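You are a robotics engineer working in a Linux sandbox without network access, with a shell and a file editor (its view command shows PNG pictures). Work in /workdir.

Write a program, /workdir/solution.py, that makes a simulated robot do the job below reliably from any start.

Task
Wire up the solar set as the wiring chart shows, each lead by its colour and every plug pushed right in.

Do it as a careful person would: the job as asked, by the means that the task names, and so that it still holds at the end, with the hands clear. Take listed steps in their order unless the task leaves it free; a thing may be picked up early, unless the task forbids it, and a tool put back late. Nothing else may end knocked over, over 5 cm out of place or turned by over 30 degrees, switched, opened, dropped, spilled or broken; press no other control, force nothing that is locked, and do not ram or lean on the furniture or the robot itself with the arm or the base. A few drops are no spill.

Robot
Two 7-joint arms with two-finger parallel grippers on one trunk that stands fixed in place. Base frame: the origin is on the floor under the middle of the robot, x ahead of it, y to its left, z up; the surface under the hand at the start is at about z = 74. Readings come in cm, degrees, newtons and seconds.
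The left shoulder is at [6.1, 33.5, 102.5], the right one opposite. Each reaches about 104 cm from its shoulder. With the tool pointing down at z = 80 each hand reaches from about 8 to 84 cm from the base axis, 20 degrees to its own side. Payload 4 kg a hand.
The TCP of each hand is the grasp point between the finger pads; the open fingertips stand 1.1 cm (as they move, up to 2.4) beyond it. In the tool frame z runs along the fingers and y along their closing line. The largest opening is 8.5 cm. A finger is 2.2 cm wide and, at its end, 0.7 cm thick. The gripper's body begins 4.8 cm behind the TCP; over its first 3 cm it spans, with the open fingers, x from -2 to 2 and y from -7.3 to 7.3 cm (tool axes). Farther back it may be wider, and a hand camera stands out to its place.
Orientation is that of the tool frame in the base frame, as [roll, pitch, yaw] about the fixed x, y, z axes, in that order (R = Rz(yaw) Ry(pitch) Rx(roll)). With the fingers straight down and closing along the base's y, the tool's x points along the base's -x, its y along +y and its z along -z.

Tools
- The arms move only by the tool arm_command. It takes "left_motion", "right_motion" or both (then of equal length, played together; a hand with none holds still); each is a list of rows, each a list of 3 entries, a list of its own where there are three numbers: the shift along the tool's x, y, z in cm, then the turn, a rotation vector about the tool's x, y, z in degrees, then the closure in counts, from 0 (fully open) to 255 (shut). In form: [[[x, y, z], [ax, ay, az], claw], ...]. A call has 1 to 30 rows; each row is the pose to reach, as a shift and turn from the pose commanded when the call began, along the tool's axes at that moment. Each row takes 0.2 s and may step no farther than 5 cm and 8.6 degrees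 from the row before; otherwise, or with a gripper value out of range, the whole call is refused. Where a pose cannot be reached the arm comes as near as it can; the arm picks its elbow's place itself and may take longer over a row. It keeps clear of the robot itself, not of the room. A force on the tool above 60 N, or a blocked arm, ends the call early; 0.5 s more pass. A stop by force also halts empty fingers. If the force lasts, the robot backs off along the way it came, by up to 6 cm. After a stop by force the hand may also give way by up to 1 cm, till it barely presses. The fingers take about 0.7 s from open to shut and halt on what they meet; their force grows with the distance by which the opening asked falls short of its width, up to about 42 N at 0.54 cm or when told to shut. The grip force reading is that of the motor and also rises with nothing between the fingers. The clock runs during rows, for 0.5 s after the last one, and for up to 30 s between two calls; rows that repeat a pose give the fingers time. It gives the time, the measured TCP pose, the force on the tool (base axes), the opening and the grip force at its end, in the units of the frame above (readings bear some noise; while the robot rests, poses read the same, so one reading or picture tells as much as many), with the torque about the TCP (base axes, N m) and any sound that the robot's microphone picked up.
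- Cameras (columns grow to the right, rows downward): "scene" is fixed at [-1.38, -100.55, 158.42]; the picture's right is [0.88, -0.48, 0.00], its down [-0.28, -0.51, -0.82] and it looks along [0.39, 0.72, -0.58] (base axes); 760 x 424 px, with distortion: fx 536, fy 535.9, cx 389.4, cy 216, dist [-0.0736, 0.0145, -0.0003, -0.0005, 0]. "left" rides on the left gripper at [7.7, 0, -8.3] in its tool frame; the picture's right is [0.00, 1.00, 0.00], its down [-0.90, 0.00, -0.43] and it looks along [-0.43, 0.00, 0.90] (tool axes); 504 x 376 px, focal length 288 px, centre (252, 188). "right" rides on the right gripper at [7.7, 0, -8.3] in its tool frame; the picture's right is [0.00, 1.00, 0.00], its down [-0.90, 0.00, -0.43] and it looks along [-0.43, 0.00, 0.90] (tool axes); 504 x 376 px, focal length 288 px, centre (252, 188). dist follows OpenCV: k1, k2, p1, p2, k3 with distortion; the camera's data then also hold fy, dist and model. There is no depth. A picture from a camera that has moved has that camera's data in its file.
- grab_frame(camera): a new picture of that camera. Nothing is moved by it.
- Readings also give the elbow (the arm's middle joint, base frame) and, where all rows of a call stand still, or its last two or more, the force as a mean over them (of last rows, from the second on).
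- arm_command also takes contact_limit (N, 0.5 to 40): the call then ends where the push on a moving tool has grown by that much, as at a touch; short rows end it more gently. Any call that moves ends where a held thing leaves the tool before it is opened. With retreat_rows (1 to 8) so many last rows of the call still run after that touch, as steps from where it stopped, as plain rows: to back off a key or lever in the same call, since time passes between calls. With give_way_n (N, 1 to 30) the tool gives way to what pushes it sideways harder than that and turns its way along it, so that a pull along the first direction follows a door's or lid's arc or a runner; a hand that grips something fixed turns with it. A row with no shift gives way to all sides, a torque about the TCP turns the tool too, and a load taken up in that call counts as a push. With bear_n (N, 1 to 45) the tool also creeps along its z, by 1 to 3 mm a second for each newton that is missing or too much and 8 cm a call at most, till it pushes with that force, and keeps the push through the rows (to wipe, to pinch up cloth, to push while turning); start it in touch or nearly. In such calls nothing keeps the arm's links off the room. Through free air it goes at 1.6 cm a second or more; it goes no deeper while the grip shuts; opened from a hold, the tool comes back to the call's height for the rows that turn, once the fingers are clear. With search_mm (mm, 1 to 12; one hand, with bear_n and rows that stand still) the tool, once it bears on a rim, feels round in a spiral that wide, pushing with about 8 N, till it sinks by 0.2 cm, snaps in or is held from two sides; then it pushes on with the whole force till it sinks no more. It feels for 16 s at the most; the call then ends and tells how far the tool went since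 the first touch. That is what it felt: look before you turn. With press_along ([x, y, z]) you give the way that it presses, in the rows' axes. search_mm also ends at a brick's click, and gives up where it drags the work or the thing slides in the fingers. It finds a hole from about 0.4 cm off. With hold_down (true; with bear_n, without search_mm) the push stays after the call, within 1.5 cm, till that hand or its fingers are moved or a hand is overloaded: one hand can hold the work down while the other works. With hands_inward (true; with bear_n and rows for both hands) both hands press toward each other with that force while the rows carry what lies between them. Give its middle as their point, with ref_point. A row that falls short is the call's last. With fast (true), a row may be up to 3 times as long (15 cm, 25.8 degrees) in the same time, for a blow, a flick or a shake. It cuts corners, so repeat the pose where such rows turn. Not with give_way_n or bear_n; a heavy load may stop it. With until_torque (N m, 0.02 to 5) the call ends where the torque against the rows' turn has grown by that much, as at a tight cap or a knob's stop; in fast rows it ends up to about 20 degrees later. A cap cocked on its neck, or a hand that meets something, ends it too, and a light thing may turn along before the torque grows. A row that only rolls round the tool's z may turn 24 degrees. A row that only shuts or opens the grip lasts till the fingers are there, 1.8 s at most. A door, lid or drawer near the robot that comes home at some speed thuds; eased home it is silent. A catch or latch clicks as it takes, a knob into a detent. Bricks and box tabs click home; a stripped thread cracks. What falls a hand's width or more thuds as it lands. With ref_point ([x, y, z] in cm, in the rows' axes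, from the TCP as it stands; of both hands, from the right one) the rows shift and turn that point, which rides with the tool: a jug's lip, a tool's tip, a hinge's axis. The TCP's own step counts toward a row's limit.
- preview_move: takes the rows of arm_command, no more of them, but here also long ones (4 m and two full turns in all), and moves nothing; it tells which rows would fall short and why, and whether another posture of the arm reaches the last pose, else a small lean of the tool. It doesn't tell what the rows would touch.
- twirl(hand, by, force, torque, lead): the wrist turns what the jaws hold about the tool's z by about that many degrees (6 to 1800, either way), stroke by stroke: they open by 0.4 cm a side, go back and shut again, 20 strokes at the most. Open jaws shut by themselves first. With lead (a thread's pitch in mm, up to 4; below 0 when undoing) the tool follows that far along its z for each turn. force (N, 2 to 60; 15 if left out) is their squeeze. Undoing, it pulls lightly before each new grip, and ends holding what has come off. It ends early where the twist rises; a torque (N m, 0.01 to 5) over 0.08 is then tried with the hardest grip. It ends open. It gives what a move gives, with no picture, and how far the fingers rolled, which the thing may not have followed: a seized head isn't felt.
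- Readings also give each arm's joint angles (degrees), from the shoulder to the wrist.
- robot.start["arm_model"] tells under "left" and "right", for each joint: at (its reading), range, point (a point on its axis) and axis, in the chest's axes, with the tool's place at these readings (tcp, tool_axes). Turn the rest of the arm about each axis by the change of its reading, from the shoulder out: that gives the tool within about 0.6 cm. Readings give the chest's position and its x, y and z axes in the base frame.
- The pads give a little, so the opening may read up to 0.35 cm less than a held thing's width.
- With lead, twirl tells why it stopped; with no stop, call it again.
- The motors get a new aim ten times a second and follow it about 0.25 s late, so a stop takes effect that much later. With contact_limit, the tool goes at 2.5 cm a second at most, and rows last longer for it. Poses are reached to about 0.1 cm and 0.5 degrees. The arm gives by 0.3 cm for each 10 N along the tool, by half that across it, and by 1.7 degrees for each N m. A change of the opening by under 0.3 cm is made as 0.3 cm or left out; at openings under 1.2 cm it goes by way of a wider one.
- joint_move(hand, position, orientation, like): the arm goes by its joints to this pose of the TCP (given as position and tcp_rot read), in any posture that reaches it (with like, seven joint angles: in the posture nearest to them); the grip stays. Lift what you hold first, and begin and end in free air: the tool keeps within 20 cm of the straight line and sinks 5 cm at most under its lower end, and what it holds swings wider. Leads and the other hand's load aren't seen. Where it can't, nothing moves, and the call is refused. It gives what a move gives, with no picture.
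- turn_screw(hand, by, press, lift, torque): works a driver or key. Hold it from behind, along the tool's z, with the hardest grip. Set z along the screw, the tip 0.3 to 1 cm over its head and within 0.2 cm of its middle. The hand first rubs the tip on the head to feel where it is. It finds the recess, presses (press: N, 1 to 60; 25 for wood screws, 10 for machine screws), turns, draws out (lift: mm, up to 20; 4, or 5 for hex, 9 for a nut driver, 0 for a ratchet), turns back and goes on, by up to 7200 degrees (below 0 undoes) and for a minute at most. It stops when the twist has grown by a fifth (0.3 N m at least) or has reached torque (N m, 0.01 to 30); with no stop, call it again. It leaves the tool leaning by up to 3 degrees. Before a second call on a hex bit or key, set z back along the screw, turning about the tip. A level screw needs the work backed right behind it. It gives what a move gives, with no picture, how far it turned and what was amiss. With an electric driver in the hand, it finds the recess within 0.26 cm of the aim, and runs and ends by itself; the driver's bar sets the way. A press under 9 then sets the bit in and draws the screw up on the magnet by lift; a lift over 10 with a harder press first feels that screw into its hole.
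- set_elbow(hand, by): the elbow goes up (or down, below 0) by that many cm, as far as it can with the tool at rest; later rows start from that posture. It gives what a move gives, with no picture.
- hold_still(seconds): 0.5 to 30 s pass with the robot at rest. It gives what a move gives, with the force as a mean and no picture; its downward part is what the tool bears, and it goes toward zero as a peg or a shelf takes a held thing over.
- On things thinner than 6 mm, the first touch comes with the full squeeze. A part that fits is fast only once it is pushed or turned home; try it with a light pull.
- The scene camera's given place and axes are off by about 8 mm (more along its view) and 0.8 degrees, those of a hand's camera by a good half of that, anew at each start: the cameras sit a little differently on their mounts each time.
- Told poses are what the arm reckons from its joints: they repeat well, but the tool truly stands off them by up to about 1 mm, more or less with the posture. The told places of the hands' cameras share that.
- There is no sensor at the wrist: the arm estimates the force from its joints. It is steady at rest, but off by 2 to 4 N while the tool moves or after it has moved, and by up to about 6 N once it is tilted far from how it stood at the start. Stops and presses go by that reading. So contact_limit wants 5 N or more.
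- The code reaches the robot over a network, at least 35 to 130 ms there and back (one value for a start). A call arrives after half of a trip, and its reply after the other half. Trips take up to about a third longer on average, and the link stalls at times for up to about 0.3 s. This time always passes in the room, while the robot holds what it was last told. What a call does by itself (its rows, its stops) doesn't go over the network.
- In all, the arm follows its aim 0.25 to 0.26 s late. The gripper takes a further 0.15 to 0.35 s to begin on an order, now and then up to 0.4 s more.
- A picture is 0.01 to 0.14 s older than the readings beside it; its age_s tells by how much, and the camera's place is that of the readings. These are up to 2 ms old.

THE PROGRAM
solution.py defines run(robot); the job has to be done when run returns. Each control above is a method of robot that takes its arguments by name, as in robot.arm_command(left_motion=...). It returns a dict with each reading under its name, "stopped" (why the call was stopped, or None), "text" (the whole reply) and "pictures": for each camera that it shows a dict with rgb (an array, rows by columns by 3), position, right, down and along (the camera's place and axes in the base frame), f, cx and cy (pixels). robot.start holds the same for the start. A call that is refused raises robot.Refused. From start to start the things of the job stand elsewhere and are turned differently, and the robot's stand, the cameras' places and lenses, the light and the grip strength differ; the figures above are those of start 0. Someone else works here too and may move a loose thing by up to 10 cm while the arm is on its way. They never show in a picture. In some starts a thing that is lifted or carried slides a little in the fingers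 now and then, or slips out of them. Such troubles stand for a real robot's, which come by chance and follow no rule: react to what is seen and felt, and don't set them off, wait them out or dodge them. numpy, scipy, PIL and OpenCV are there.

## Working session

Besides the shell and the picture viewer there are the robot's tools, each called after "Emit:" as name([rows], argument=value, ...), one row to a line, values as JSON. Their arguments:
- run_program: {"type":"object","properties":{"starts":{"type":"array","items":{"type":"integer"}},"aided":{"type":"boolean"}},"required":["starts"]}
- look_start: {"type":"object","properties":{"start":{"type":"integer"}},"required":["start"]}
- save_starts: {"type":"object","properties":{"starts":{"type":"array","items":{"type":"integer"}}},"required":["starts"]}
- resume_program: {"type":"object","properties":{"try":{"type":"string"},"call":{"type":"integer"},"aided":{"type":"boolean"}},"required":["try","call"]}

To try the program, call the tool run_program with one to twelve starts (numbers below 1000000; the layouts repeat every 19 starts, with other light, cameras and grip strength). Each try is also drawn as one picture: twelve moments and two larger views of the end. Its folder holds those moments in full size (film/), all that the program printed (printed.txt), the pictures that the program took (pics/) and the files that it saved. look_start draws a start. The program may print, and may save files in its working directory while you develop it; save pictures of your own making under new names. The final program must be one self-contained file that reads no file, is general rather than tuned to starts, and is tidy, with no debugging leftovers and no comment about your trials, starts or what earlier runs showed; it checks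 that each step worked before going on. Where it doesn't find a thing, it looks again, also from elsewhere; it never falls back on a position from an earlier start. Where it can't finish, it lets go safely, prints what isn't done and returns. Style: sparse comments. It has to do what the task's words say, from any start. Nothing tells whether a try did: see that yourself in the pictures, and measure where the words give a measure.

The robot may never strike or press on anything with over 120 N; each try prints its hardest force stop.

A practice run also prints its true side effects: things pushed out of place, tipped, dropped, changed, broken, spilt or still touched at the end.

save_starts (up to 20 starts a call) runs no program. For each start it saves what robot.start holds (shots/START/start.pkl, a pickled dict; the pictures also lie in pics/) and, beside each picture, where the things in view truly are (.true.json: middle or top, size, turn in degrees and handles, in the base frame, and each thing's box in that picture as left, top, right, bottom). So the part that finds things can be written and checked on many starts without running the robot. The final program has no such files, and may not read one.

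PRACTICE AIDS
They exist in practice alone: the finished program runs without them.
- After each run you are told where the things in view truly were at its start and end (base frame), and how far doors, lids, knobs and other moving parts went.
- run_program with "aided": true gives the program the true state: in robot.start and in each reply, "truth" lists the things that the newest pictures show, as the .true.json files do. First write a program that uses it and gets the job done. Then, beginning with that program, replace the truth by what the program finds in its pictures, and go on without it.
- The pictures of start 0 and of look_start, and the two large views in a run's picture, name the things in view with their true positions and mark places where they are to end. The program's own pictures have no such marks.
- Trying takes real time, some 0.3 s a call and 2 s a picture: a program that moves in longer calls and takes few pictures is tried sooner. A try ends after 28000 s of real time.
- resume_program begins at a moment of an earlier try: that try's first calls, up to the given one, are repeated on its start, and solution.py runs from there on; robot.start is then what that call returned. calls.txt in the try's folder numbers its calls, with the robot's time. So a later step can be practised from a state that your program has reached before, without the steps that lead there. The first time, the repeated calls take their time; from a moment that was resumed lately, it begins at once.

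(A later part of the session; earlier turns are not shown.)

```bash
cd /workdir && wc -l src/* && cat src/a_head.py src/b_vision.py
```

```text
  101 src/a_head.py
  272 src/b_vision.py
  276 src/c_arm.py
  310 src/d_job.py
  959 total
"""Wires up the solar set as its chart shows.

Lengths are in cm, angles in degrees. The work is planned in the board's frame: its origin is on
the table under the leftmost socket, x points into the boxes, y to the left and z up.
A place is (x, y, z, yaw, pitch, roll); the hand's place is that of its shut fingertips, with x
pointing away from its camera and z up the fingers.
"""
import collections
import functools
import itertools

import cv2
import numpy as np
from scipy import ndimage, optimize, spatial
from scipy.spatial.transform import Rotation

CHART = {
    'yellow': ('solar panel out', 'controller solar'),
    'red': ('battery out', 'controller batt'),
    'black': ('controller load', 'fuse hub in'),
    'white': ('fuse hub 2', 'bed lamp in'),
    'blue': ('fuse hub 4', 'fan in'),
    'orange': ('fuse hub 1', 'door lamp in'),
    'green': ('fuse hub 3', 'tap pump in'),
}
SOCKETS = {name: np.array([0.0, -along, 5.0]) for name, along in {
    'solar panel out': 0.0, 'battery out': 11.5, 'controller solar': 20.2, 'controller batt': 24.0,
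    'controller load': 27.8, 'bed lamp in': 35.0, 'fuse hub in': 41.8, 'fuse hub 1': 45.3,
    'fuse hub 2': 48.8, 'fuse hub 3': 52.3, 'fuse hub 4': 55.8, 'fan in': 62.5,
    'door lamp in': 70.5, 'tap pump in': 78.5}.items()}
ROW = np.array(list(SOCKETS.values()))
TABLE_HEIGHT = 74.0
TABLE = (-29.5, -1.0, -100.0, 26.0)     # its free part: x from, x to, y from, y to

# The parts of a plug, as (x, radius) at both ends, from the middle of its body.
BODY = ((-1.3, 0.6), (1.3, 0.6))
TAIL = ((-2.35, 0.28), (-1.3, 0.4))
PIN = ((1.3, 0.28), (2.25, 0.28))

# Chroma (red less green, blue less green) of the leads, in units of the table's own colour.
CHROMA = {'yellow': (-0.34, -0.8), 'red': (0.7, 0.22), 'blue': (-0.55, 1.3), 'orange': (0.33, -0.42),
          'green': (-0.66, -0.16), 'white': (-0.32, 0.57)}

TCP = np.array([[-1, 0, 0, 0], [0, 1, 0, 0], [0, 0, -1, 2.38], [0, 0, 0, 1]])
STIFFNESS = np.array([1100, 1100, 1100, 1100, 275, 275, 275])      # of the joints, in N m per radian
UPPER_ARM, FOREARM, HAND = 42.1, 31.4, 33.3
GAP, SHUT = 2.1, 0.0


class Trouble(Exception):
    pass


def frame(place):
    """The pose of a place, or of each of several; angles left out are 0."""
    place = np.asarray(place, float)
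    place = np.concatenate([place, np.zeros(place.shape[:-1] + (6 - place.shape[-1],))], axis=-1)
    pose = np.tile(np.eye(4), place.shape[:-1] + (1, 1))
    pose[..., :3, :3] = Rotation.from_euler('ZXY', place[..., [3, 5, 4]] * [1, 1, -1], degrees=True).as_matrix()
    pose[..., :3, 3] = place[..., :3]
    return pose


def place_of(pose, near_yaw=0.0):
    yaw, roll, dip = Rotation.from_matrix(pose[:3, :3]).as_euler('ZXY', degrees=True)
    return np.r_[pose[:3, 3], near_yaw + wrap(yaw - near_yaw), -dip, roll]


def first(option):
    return option[0]


def wrap(angle):
    return (angle + 180) % 360 - 180


def apply(pose, points):
    return np.asarray(points, float) @ pose[:3, :3].T + pose[:3, 3]


def shifted(place, x=0.0, y=0.0, z=0.0, yaw=0.0):
    return np.asarray(place, float) + [x, y, z, yaw, 0, 0]


def heading(yaw):
    return np.array([np.cos(np.radians(yaw)), np.sin(np.radians(yaw))])


def excess(value, limit):
    return np.maximum(value - limit, 0)


def ramp(value, zero, one):
    return np.clip((value - zero) / (one - zero), 0, 1)


def on_table(points, margin=0.0):
    x, y = points[..., 0], points[..., 1]
    return (x > TABLE[0] + margin) & (x < TABLE[1]) & (y > TABLE[2] + margin) & (y < TABLE[3] - margin)


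# ---------------------------------------------------------------- pictures

class View:
    """A picture from a hand's camera; its arm knows where the camera truly sits."""

    def __init__(self, arm, picture):
        self.arm, self.rgb, self.told_f = arm, picture['rgb'], picture['f']
        self.centre = np.array([picture['cx'], picture['cy']]) - 0.5
        self.told = np.eye(4)
        axes = np.array([picture['right'], picture['down'], picture['along']]).T
        self.told[:3, :3] = Rotation.from_matrix(axes).as_matrix()
        self.told[:3, 3] = picture['position']
        self.opening, self.joints = arm.opening, arm.joints
        self.painted = None
        self.update()

    def update(self):
        to_board = np.linalg.inv(self.arm.board_at(self.joints))
        self.pose = to_board @ self.told @ frame(self.arm.camera_error[:6])
        self.inverse = np.linalg.inv(self.pose)
        self.hand = to_board @ self.told @ np.linalg.inv(self.arm.mount)
        self.f = self.told_f * (1 + self.arm.camera_error[6] / 100)

    def project(self, points):
        q = apply(self.inverse, points)
        return q[..., :2] / np.maximum(q[..., 2:], 0.5) * self.f + self.centre

    def on_level(self, pixels, z):
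        rays = np.insert((pixels - self.centre) / self.f, 2, 1, axis=-1) @ self.pose[:3, :3].T
        return self.pose[:3, 3] + rays * (z - self.pose[2, 3]) / np.minimum(rays[..., 2:], -1e-3)

    def sample(self, image, points):
        uv = self.project(points).astype(np.float32)
        return cv2.remap(image, uv[..., 0], uv[..., 1], cv2.INTER_LINEAR)

    def scale(self, point):
        return self.f / apply(self.inverse, point)[2]

    def unhidden(self):
        """1 where the fingers don't hide the picture."""
        mask = np.ones(self.rgb.shape[:2], np.uint8)
        w = self.opening / 2
        pad = [(1.2, w - 0.03, -0.1), (1.2, w + 0.8, -0.1), (1.2, w + 1.4, 0.5),
               (1.3, w + 1.7, 3.9), (1.2, w - 0.03, 3.9)]
        link = [(1.6, w - 0.03, 3.4), (1.6, w + 3.7, 3.8), (2.1, 7.3, 9.0), (2.1, 0.4, 9.0)]
        for part, side in itertools.product((pad, link), (1, -1)):
            corners = [(x * face, y * side, z) for x, y, z in part for face in (1, -1)]
            outline = cv2.convexHull((self.project(apply(self.hand, corners)) * 8).astype(np.int32))
            cv2.fillConvexPoly(mask, outline, 0, shift=3)
        return mask.astype(np.float32)

    def paint(self):
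        """How much of each pixel each lead covers, from 0 to about 1."""
        if self.painted is None:
            self.free = self.unhidden()
            pixels = np.stack(np.mgrid[:self.rgb.shape[0], :self.rgb.shape[1]][::-1], axis=-1)
            self.table = on_table(self.on_level(pixels, 0.3)) & (self.free > 0)
            rgb = cv2.GaussianBlur(self.rgb, (0, 0), 0.6)
            if self.table.sum() > 15000:
                self.arm.wood = np.median(rgb[self.table], axis=0)
            ratio = (rgb + 10.0) / (self.arm.wood + 10.0)
            light = np.where(self.table, np.minimum(ratio.mean(axis=2), 2.5), 1)
            light = cv2.medianBlur((100 * light).astype(np.uint8), min(int(4.5 * self.f / self.pose[2, 3]), 120) | 1)
            red, green, blue = np.moveaxis(ratio, -1, 0) / np.maximum(light / 100, 0.5)
            paint = {}
            for colour, (a, b) in CHROMA.items():
                amount = ((red - green) * a + (blue - green) * b) / (a * a + b * b)
                aside = np.abs((red - green) * b - (blue - green) * a) / (a * a + b * b)
                paint[colour] = np.maximum(amount, 0) * ramp(aside / np.maximum(amount, 0.3), 0.75, 0.4)
            paint['blue'] *= ramp(blue / red, 1.2, 1.6) * ramp(red, 1.2, 0.95)
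            paint['white'] = np.minimum(paint['white'], (red - 0.7) / 0.55) * ramp(blue / red, 2.6, 2.1)
            paint['white'] *= ramp(red, 0.85, 1.1)
            paint['green'] *= ramp(red, 1.25, 1.05)
            gloss = {'orange': ramp(red, 1.1, 1.65) * ramp(red - np.maximum(green, blue), 0, 0.12) * ramp(green, 0.95, 1.1),
                     'yellow': ramp(red, 1.1, 1.6) * ramp(green - np.maximum(red, blue), 0, 0.15)}
            for colour in gloss:
                paint[colour] = np.maximum(paint[colour] * ramp(red, 0.7, 1.1), gloss[colour])
            coloured = ndimage.maximum_filter(np.max([paint[c] for c in ('blue', 'green', 'red')], axis=0), 7)
            paint['black'] = ramp(1.5 * blue - 2.5 * red, -0.7, -0.2) * ramp(red, 0.85, 0.65) * ramp(coloured, 0.45, 0.3)
            self.painted = {colour: (np.clip(amount, 0, 1.5) * self.free).astype(np.float32)
                            for colour, amount in paint.items()}
        return self.painted

    def others(self, colour):
        paint = self.paint()
        strongest = np.max([paint[c] for c in CHART if c != colour], axis=0)
        return ((strongest > 0.5) & (strongest > paint[colour])).astype(np.float32)


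# ---------------------------------------------------------------- the board

def dark_spots(view):
    """Places at the sockets' height where a dark spot has a light ring round it."""
    grey = cv2.GaussianBlur(view.rgb.min(axis=2).astype(np.float32), (0, 0), 0.7)
    v, u = np.nonzero((grey == ndimage.minimum_filter(grey, 3))
                      & (ndimage.maximum_filter(grey, 9) > grey + 30))
    points = view.on_level(np.c_[u, v], ROW[0, 2])
    depth = apply(view.inverse, points)[:, 2]
    radii = np.linspace(0.2, 0.65, 6)[:, None, None] * view.f / depth
    angles = np.radians(np.arange(0, 360, 30))[:, None]
    ring = ndimage.map_coordinates(grey, [v + radii * np.sin(angles), u + radii * np.cos(angles)], order=1)
    rise = ring.max(axis=0) - grey[v, u]
    return points[(depth < 75) & (rise.min(axis=0) > np.maximum(22, 0.4 * rise.max(axis=0))), :2]


def match_row(spots):
    """Where the row of sockets fits the spots best, and about how many of them agree."""
    best = 0.0, None
    if len(spots):
        tree = spatial.cKDTree(spots)
        for yaw in range(-90, 91):
            row = apply(frame([0, 0, 0, yaw]), ROW)[:, :2]
            origins = (spots[:, None] - row[1::2]).reshape(-1, 2)
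            misses = tree.query(origins[:, None] + row, distance_upper_bound=3)[0]
            votes = np.exp(-(misses / 1.2) ** 2).sum(axis=1)
            if votes.max() > best[0]:
                best = votes.max(), np.r_[origins[votes.argmax()], 0, yaw]
    return best


def find_ring(view, socket, reach):
    """The middle of an empty socket on the boxes' front plane, or None."""
    cell, radius = 0.04, 14
    uv = view.project(socket)
    if (uv < 12).any() or (uv > 2 * view.centre - 12).any() or not 6 < view.scale(socket) < 40:
        return None
    span = np.arange(-round(reach / cell) - radius, round(reach / cell) + radius + 1) * cell
    z, y = np.meshgrid(span, span, indexing='ij')
    patch = view.sample(view.rgb, socket + np.stack([0 * y, y, z], axis=-1)).mean(axis=2, dtype=np.float32)
    r = np.hypot(*np.mgrid[-radius:radius + 1, -radius:radius + 1])
    ring = cv2.GaussianBlur(np.clip(r - 0.3 / cell + 0.5, 0, 1).astype(np.float32), (0, 0), 1.5)
    fit = cv2.matchTemplate(patch, ring, cv2.TM_CCOEFF_NORMED, mask=(r < radius - 0.5).astype(np.float32))
    fit = np.nan_to_num(fit, posinf=0, neginf=0)
    i, j = np.unravel_index(fit.argmax(), fit.shape)
    if fit[i, j] < 0.88 or not 0 < min(i, j) <= max(i, j) < len(fit) - 1:
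        return None
    if np.ptp(patch[i:i + 2 * radius + 1, j:j + 2 * radius + 1][r < radius - 2]) < 25:
        return None
    dz, dy = ((a - c) / (2 * (a - 2 * b + c)) for a, b, c in (fit[i - 1:i + 2, j], fit[i, j - 1:j + 2]))
    return socket + [0, span[j + radius] + dy * cell, span[i + radius] + dz * cell]


def adjust(arm, views, reach):
    """Fits the board's place and the errors of camera and joints to the sockets seen; gives the misses in px."""
    seen = []
    for view in views:
        rings = [(socket, find_ring(view, socket, reach)) for socket in ROW]
        rings = np.array([pair for pair in rings if pair[1] is not None])
        if len(rings) >= 2:
            seen.append((view, rings[:, 0], view.project(rings[:, 1])))

    def misses(state):
        arm.site, arm.camera_error, arm.joint_error = frame(state[:4]), state[4:11], state[11:]
        for view in views:
            view.update()
        return [(view.project(sockets) - pixels).ravel() for view, sockets, pixels in seen]

    def weighed(state):
        pixels = np.concatenate([[], *misses(state)])
        return np.r_[np.arcsinh(pixels / reach) * reach / 0.15, (state[2] - TABLE_HEIGHT) / 0.15,
                     state[4:11] / [0.5, 0.5, 1.0, 0.6, 0.6, 0.6, 0.2], state[11:] / 0.08]

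    start = np.r_[place_of(arm.site)[:4], arm.camera_error, arm.joint_error]
    return [np.abs(pixels) for pixels in misses(optimize.least_squares(weighed, start).x)]


# ---------------------------------------------------------------- plugs

def outline_distance(view, pose, part, pixels):
    """Distance in px of pixels from the outline of a part of a plug, below 0 inside it."""
    turn = np.radians(np.arange(0, 360, 15))
    rims = [np.c_[np.full(24, x), r * np.cos(turn), r * np.sin(turn)] for x, r in part]
    points = view.project(apply(pose, np.concatenate(rims)))
    axis = points[24:].mean(axis=0) - points[:24].mean(axis=0)
    flanks = np.radians([84, 87, 93, 96, 264, 267, 273, 276])
    angles = np.arctan2(axis[1], axis[0]) + np.r_[turn, flanks]
    normals = np.array([np.cos(angles), np.sin(angles)])
    return (pixels @ normals - (points @ normals).max(axis=0)).max(axis=1)


class Patch:
    """The pixels round a plug in one view, to compare its outline with."""

    def __init__(self, view, colour, pose, margin):
        self.view = view
        scale = view.scale(pose[:3, 3])
        middle, size = view.project(pose[:3, 3]), (3.0 + margin) * scale
        low = np.maximum(middle - size, 0).astype(int)
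        high = np.minimum(middle + size, 2 * view.centre).astype(int)
        pixels = np.mgrid[low[0]:max(low[0], high[0]), low[1]:max(low[1], high[1])].reshape(2, -1).T
        body, tail, pin = (outline_distance(view, pose, part, pixels) for part in (BODY, TAIL, PIN))
        cord = outline_distance(view, pose, ((-3.8, 0.9), (-2.75, 0.6)), pixels)
        at = pixels[:, 1], pixels[:, 0]
        paint = view.paint()[colour][at]
        keep = (np.minimum(body, tail) < margin * scale) & (cord > 0) & (view.free[at] > 0)
        keep &= view.others(colour)[at] == 0
        if colour in ('white', 'black'):
            keep &= (pin > 0.1 * scale) | (body < 0)
        core = keep & (body < -0.15 * scale)
        self.seen = core.sum() / max(1, (body < -0.15 * scale).sum())
        full = np.clip(np.percentile(paint[core], 40), 0.6, 2.0) if core.sum() > 5 else 1.0
        self.pixels, self.paint = pixels[keep].astype(float), np.minimum(paint[keep] / full, 1)

    def drawn(self, pose, grow=0.0):
        distance = np.minimum(*(outline_distance(self.view, pose, part, self.pixels) for part in (BODY, TAIL)))
        return 0.5 - 0.5 * np.tanh((distance - grow) / 1.6)

    def overlap(self, pose):
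        drawn = self.drawn(pose)
        return np.minimum(drawn, self.paint).sum() / max(1.0, np.maximum(drawn, self.paint).sum())


def fit_plug(views, colour, pose, sigma, margins=(0.7, 0.35)):
    """Fits a plug's outline to the views. Sigma: how far each of x, y, z, yaw, pitch may differ."""
    sigma = np.array(sigma, float)
    free, change = sigma > 0, np.zeros(5)

    def moved(values):
        change[free] = values[:free.sum()]
        return pose @ frame(change)

    def misses(values, patches):
        now = moved(values)
        return np.concatenate([p.drawn(now, grow) - p.paint for p, grow in zip(patches, values[free.sum():])]
                              + [values[:free.sum()] / sigma[free], values[free.sum():] / 0.7])

    values = np.zeros(free.sum() + len(views))
    steps = np.r_[np.array([0.1, 0.1, 0.1, 3, 3])[free], np.ones(len(views))]
    for margin in margins:
        patches = [Patch(view, colour, moved(values), margin) for view in views]
        values = optimize.least_squares(lambda v: misses((v - 100) * steps, patches), values / steps + 100,
                                        diff_step=5e-4, max_nfev=15, ftol=1e-3).x
        values = (values - 100) * steps
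    return moved(values), min(p.overlap(moved(values)) * (p.seen > 0.3) for p in patches)


CELL = 0.15


def level_grid(z):
    """Points over the table and a little beyond it."""
    return np.moveaxis(np.mgrid[TABLE[0] - 3:2:CELL, TABLE[2]:TABLE[3]:CELL, z:z + 1], 0, -1)[:, :, 0]


def find_plugs(view, colour):
    """The plugs of one colour that lie on the table in this view, best first."""
    points = level_grid(0.6)
    paint = view.sample(np.minimum(view.paint()[colour], 1), points)
    thick = cv2.GaussianBlur(paint, (0, 0), 0.45 / CELL) - 0.7 * cv2.GaussianBlur(paint, (0, 0), 1.5 / CELL)
    peaks = np.argwhere((thick > 0.3) & (thick == ndimage.maximum_filter(thick, 13)) & on_table(points, 0.5))
    body = np.mgrid[-1.1:1.2:0.22, -0.35:0.4:0.35].reshape(2, -1).T
    flanks = np.array([(x, y) for x in np.arange(-1.2, 2.1, 0.4) for y in (-1.05, 1.05)] + [(2.7, 0), (3.1, 0)] * 3)
    tail = np.array([(x, 0) for x in np.arange(-2.9, -1.5, 0.2)])
    trials = np.array(list(itertools.product(np.arange(-0.9, 1, 0.3), (-0.15, 0, 0.15), range(0, 360, 8))))
    along = heading(trials[:, 2]).T
    across = along @ [[0, 1], [-1, 0]]
    plugs = []
    for peak in sorted(peaks, key=lambda p: -thick[tuple(p)])[:8]:
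        def mean_at(shape):
            xy = ((shape[:, :1] + trials[:, 0])[..., None] * along + (shape[:, 1:] + trials[:, 1])[..., None] * across)
            return ndimage.map_coordinates(paint, np.moveaxis(peak + xy / CELL, -1, 0), order=1).mean(axis=0)

        score = mean_at(body) - 1.2 * mean_at(flanks) + 0.4 * mean_at(tail)
        k = score.argmax()
        xy = points[tuple(peak)][:2] + trials[k, 0] * along[k] + trials[k, 1] * across[k]
        if score[k] > 0.55 and all(np.linalg.norm(xy - p[:2, 3]) > 1.1 for p, _ in plugs):
            pose, overlap = fit_plug([view], colour, frame([*xy, 0.6, trials[k, 2]]), [1, 1, 0, 20, 0], (0.6,))
            if overlap > 0.58 and all(np.linalg.norm(pose[:2, 3] - p[:2, 3]) > 1.1 for p, _ in plugs):
                plugs.append((pose, overlap))
    return sorted(plugs, key=lambda plug: -plug[1])
```

```bash
cd /workdir && cat src/c_arm.py
```

```text
# ---------------------------------------------------------------- the arms

def hull_points():
    """Points on the hand's surface, in its own frame, with the fingers nearly shut."""
    chains = [[(1.1, 1.8, 0), (1.1, 2.3, 0.6), (1.3, 2.5, 3.6), (1.5, 4.5, 4.3), (2, 6.9, 9.3), (2, 6.9, 10)],
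              [(2.8, 2.8, 12.5), (2.8, 2.8, 34)], [(3.9, 0, 12.5), (3.9, 0, 34)], [(0, 4.2, 10.5), (0, 4.2, 34)]]
    points = [np.linspace(a, b, 5) * (x, y, 1) for chain in chains for a, b in zip(chain, chain[1:])
              for x in (1, -1) for y in (1, -1)]
    fittings = [(5.4, 1.5, 10.9), (5.4, 1.5, 14.4), (-9.1, 1.5, 10.7), (-10.2, 1.5, 12.9), (-6.6, 1.5, 11.7),
                (-9.2, 4.7, 16.3), (-9.2, 4.7, 19)]
    return np.concatenate(points + [np.array(fittings) * (1, y, 1) for y in (1, -1)])


HULL = hull_points()


def is_clear(place, seated=(), margin=0.4):
    """Whether the hand keeps off the board, what stands on it and the plugs in the given sockets."""
    x, y, z = apply(frame(place), HULL).T
    x = x + margin
    top = np.select([x > 13, x > 7, x > 2.2, x > 0, x > -0.7], [99, 22, 19.5, 11, 1.1], -9)
    if ((z < top + margin) & (((y < 9.5) & (y > -87)) | (x > 13))).any():
        return False
    return not any(((x > -4.2) & (np.abs(y - SOCKETS[name][1]) < 1.2) & (np.abs(z - 5) < 1.3)).any() for name in seated)


def between(path, step, turn):
    """Places along a path, without its first one, at most a step or a turn apart."""
    places = []
    for a, b in zip(path, path[1:]):
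        count = max(np.linalg.norm(b[:3] - a[:3]) / step, np.linalg.norm(b[3:] - a[3:]) / turn, 1)
        places += list(np.linspace(a, b, int(np.ceil(count)) + 1)[1:])
    return places


class Arm:
    """One arm with its camera, and its own reckoning of where the board stands."""

    def __init__(self, cell, side):
        self.cell, self.robot, self.side = cell, cell.robot, side
        self.sign = 1 if side == 'left' else -1
        self.model = self.robot.start['arm_model'][side]
        self.chest = frame(self.robot.start['chest position'])
        self.shoulder = apply(self.chest, self.model['point'][1])
        self.rest = frame([30, 42 * self.sign, 108, 45 * self.sign])
        self.site = self.board = frame([0, 0, TABLE_HEIGHT])
        self.camera_error, self.joint_error, self.mount = np.zeros(7), np.zeros(7), np.eye(4)
        self.mount = np.linalg.inv(self.measured()) @ View(self, self.robot.start['pictures'][side]).told
        self.calibrated, self.wood = False, None
        self.claw = self.opening
        self.resume()

    def reading(self, name):
        return np.array(self.cell.reply[f'{self.side}_{name}'], float)

    @property
    def opening(self):
        return float(self.reading('opening'))

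    @property
    def joints(self):
        return self.reading('joint angles')

    def links(self, joints):
        """How each link stands at these joint angles, against how it stood at the start."""
        turns = np.tile(np.eye(4), (7, 1, 1))
        angles = (joints - self.model['at'])[:, None]
        turns[:, :3, :3] = Rotation.from_rotvec(angles * self.model['axis'], degrees=True).as_matrix()
        turns[:, :3, 3] = [point - apply(turn, point) for turn, point in zip(turns, self.model['point'])]
        return list(itertools.accumulate(turns, np.matmul, initial=self.chest))[1:]

    def board_at(self, joints):
        """Where the board seems to stand by the arm's readings in this posture."""
        return self.links(joints)[-1] @ np.linalg.inv(self.links(joints + self.joint_error)[-1]) @ self.site

    def measured(self):
        """The hand's pose in the base frame."""
        pose = frame(self.reading('position'))
        pose[:3, :3] = Rotation.from_euler('xyz', self.reading('tcp_rot'), degrees=True).as_matrix()
        return pose @ np.linalg.inv(TCP)

    def in_board(self, pose):
        """The place of a pose in the base frame; its yaw counts the wrist's whole turns."""
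        return place_of(np.linalg.inv(self.board) @ pose, self.yaw - place_of(self.board)[3])

    @property
    def place(self):
        return self.in_board(self.aim)

    @property
    def actual(self):
        return self.in_board(self.measured())

    def force(self):
        return self.board[:3, :3].T @ self.reading('contact_force')

    def rows(self, places):
        claw = int(np.clip(round((8.55 - self.claw) * 29.8), 0, 255)) if self.claw else 255
        rows, before = [], np.zeros(3)
        for step in np.linalg.inv(self.aim @ TCP) @ self.board @ frame(places) @ TCP:
            turn = Rotation.from_matrix(step[:3, :3]).as_rotvec(degrees=True)
            other_way = turn * (1 - 360 / max(np.linalg.norm(turn), 1e-9))
            before = min(turn, other_way, key=lambda t: np.linalg.norm(t - before))
            rows.append([step[:3, 3].tolist(), before.tolist(), claw])
        return {f'{self.side}_motion': rows}

    def send(self, places):
        """One call; False if it was stopped."""
        self.cell.reply = self.robot.arm_command(**self.rows(places))
        self.aim = self.board @ frame(places[-1])
        self.yaw = places[-1][3] + place_of(self.board)[3]
        self.board = self.board_at(self.joints)
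        if self.cell.reply['stopped']:
            self.resume()
        return not self.cell.reply['stopped']

    def resume(self):
        """Takes the measured pose as the one commanded."""
        self.aim, self.board = self.measured(), self.board_at(self.joints)
        x, y, _ = apply(self.aim, [0, 0, HAND]) - self.shoulder
        self.yaw = place_of(self.aim, np.degrees(np.arctan2(y, x)) + self.sign * (180 - self.joints[6]))[3]

    def move(self, *path, step=4.0, rest=1):
        """Goes through the places in free air; False if the hand didn't get there."""
        places = between([self.place, *path], step, 8.0)
        before = places[-2] if len(places) > 1 else self.place
        places[-1:] = [before + share * (places[-1] - before) for share in (0.6, 0.9) + (1,) * (1 + rest)]
        longest = 30 if np.ptp([place[3] for place in [self.place, *path]]) < 170 else 21
        if not all(self.send(part) for part in np.array_split(np.array(places), -(-len(places) // longest))):
            return False
        miss = self.actual - self.place
        if np.linalg.norm(miss[:3]) > 0.8 or np.abs(miss[3:]).max() > 3:
            self.resume()
            return False
        return True

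    def settle(self, *path):
        """Like move, but to within a fraction of a millimetre."""
        arrived = self.move(*path, step=2.0, rest=2)
        miss = self.actual - path[-1]
        if arrived and (np.abs(miss[:3]).max() > 0.07 or np.abs(miss[3:]).max() > 0.6):
            self.resume()
            arrived = self.move(path[-1])
        return arrived

    def grip(self, opening):
        self.claw = opening
        self.send([self.place])
        return self.opening

    def look(self):
        return View(self, self.robot.grab_frame(camera=self.side)['pictures'][self.side])

    def strain(self, places):
        """How hard each place is on the arm, with its elbow swung the best way: 0 is easy, inf out of reach."""
        poses = self.board @ frame(places)
        wrist = poses[:, :3, 3] + HAND * poses[:, :3, 2] - self.shoulder
        stretch = np.linalg.norm(wrist, axis=1)
        out = wrist / stretch[:, None]
        side = np.cross([0, 0, 1], out) / np.hypot(out[:, :1], out[:, 1:2])
        cosine = np.clip((FOREARM ** 2 + stretch ** 2 - UPPER_ARM ** 2) / (2 * FOREARM * stretch), -1, 1)[:, None]
        swing = np.arange(-40, 51, 10)[:, None]
        up, aside = heading(self.sign * swing[..., None])
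        forearm = cosine * out - np.sqrt(1 - cosine ** 2) * (up * np.cross(out, side) + aside * side)
        x, y, z = np.einsum('kni,nij->jkn', forearm, poses[:, :3, :3])
        bend = np.degrees(np.arccos(np.clip(-z, -1, 1)))
        yaw = np.asarray(places)[:, 3] + place_of(self.board)[3] - np.degrees(np.arctan2(out[:, 1], out[:, 0]))
        twist = np.abs(180 - self.sign * (yaw - wrap(np.degrees(np.arctan2(y, x)) + yaw)))
        cost = 3 * excess(bend, 103) + 2 * excess(twist, 155) + 0.5 * excess(-swing, 0) + 0.5 * excess(swing, 30)
        cost = np.where((bend < 114) & (twist < 172), cost, np.inf).min(axis=0)
        cost += 1.5 * excess(25, np.where((twist < 150) & (swing > 10), bend, 90).min(axis=0))
        return np.where((stretch > 27) & (stretch < 72.5), cost + 8 * excess(stretch, 68) + 5 * excess(34, stretch), np.inf)

    def effort(self, path):
        return self.strain(between(path, 8, 25)).max() + 0.1 * np.abs(np.diff([place[3] for place in path])).sum()

    def turns(self, options):
        """Those of the (cost, place, ...) options that the arm can take, in each turn of its wrist, easiest first."""
        options = [(cost, shifted(place, yaw=turn), *more) for cost, place, *more in options for turn in (-360, 0, 360)]
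        strains = self.strain([option[1] for option in options]) if options else []
        return sorted([(cost + strain, *more) for (cost, *more), strain in zip(options, strains) if strain < np.inf], key=first)

    def lead(self, place):
        """How far the command must be ahead of a place for each newton of push towards the boxes."""
        links = np.linalg.inv(self.board) @ self.links(self.joints)
        axes = np.array([link[:3, :3] @ axis for link, axis in zip(links, self.model['axis'])])
        levers = np.cross(axes, [place[:3] - apply(link, point) for link, point in zip(links, self.model['point'])])
        bends = levers[:, 0] / 100 / STIFFNESS
        x, y, z = np.degrees(bends @ axes)
        return np.r_[bends @ levers, z, -y, x]

    def can_follow(self, path):
        """Whether the arm, from where it stands, keeps to the whole path."""
        try:
            return 'fall short' not in self.robot.preview_move(**self.rows(between([self.place, *path], 30, 40)))['text']
        except self.robot.Refused:
            return False

    def aimed(self, target, distance, yaw, tilt):
        """The hand's place from which its camera sees a point just under the fingertips."""
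        turned = frame([0, 0, 0, yaw, tilt])
        camera = target - apply(turned, distance * np.array([0.235, 0, -0.972]))
        return np.r_[camera - apply(turned, self.mount[:3, 3]), yaw, tilt, 0]

    def route(self, goal):
        """A path for the empty hand: up, across while turning, and down."""
        start, paths = self.place, []
        near = np.linalg.norm(start[:2] - goal[:2]) < 10 and abs(start[3] - goal[3]) < 30
        for level, share in itertools.product((6 if near else 10, 14, 18, 23, 28), (1, 0)):
            over = [np.r_[p[:2], max(p[2], level), p[3:]] for p in (start, goal)]
            if not share:
                x = min(start[0], goal[0], -14)
                over[1:1] = [np.r_[x, start[1], level, start[3:]], np.r_[x, goal[1], level, goal[3:]]]
            if all(is_clear(p, margin=1.5) for p in between(over, 3, 10)[:-1]):
                path = [p for p, before in zip(over + [goal], [start] + over) if np.abs(p - before).max() > 0.01]
                paths.append((self.effort([start, *path]) + level + 8 * (1 - share), path))
        return min(paths, key=first)[1] if paths else None

    def reach(self, place):
        """Takes the empty hand to a place."""
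        if np.abs(self.joints[[0, 2, 4]]).max() > 145 or self.joints[5] < -35:
            self.unwind()
        if np.abs(place - self.place).max() < 0.05:
            return True
        path = self.route(place)
        return bool(path) and self.can_follow(path) and self.move(*path, rest=2)

    def go(self, options):
        """Takes the empty hand to the easiest of the (cost, place) options."""
        ranked = [(cost + 0.1 * abs(place[3] - self.place[3]), place) for cost, place in self.turns(options)]
        return any(self.reach(place) for _, place in sorted(ranked, key=first)[:6])

    def park(self):
        return self.go([(0, place_of(np.linalg.inv(self.board) @ self.rest))]) or self.unwind()

    def unwind(self):
        """Brings the joints back to a roomy posture, well clear of the boxes."""
        x, y, z = self.place[:3]
        self.move(np.r_[x, y, max(z, 15), self.place[3:]], np.r_[min(x, -20), y, max(z, 25), self.place[3:]])
        goal = self.rest @ TCP
        try:
            self.cell.reply = self.robot.joint_move(
                hand=self.side, position=goal[:3, 3].tolist(), like=[-20 * self.sign, 0, 0, 90, 0, 90, 150],
                orientation=Rotation.from_matrix(goal[:3, :3]).as_euler('xyz', degrees=True).tolist())
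        except self.robot.Refused:
            return False
        self.resume()
        dbg('unwound', self.side, self.joints)
        return True

    def calibrate(self):
        """Looks at the sockets from several sides to learn the board's place and the errors of camera and joints."""
        shoulder = apply(np.linalg.inv(self.board), self.shoulder)
        middle = np.clip(shoulder[1] - 12 * self.sign, -58, -20)
        views = []
        for side, distance, yaw, tilt in ((0, 30, 0, 20), (-14, 26, 0, 35), (-10, 27, -38, 40), (0, 25, 0, 50),
                                          (14, 26, 0, 35), (10, 27, 38, 40), (-8, 30, 35, 25), (8, 30, -20, 25),
                                          (0, 30, 20, 35), (-20, 30, -20, 35), (20, 30, 20, 35), (-20, 26, 10, 25),
                                          (20, 26, -10, 25), (0, 24, -25, 22), (0, 24, 25, 22)):
            place = self.aimed(np.array([0, middle + side * self.sign, 5]), distance, yaw * self.sign, tilt)
            if min(self.turns([(0, place)]), key=first, default=[np.inf])[0] < 25 and self.go([(0, place)]):
                views.append(self.look())
                if len(views) >= 7 and self.learn(views):
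                    return True
        return len(views) >= 4 and self.learn(views)

    def learn(self, views):
        for reach in (1.3, 0.8, 0.4):
            misses = adjust(self, views, reach)
        self.board = self.board_at(self.joints)
        pixels = np.concatenate([[], *misses])
        self.calibrated = len(misses) >= 4 and len(pixels) >= 40 and np.percentile(pixels, 85) < 0.45
        dbg('calibrated', self.side, len(views), len(misses), len(pixels), np.percentile(pixels, [50, 85, 100]), place_of(self.site)[:4], self.camera_error, self.joint_error)
        return self.calibrated
```

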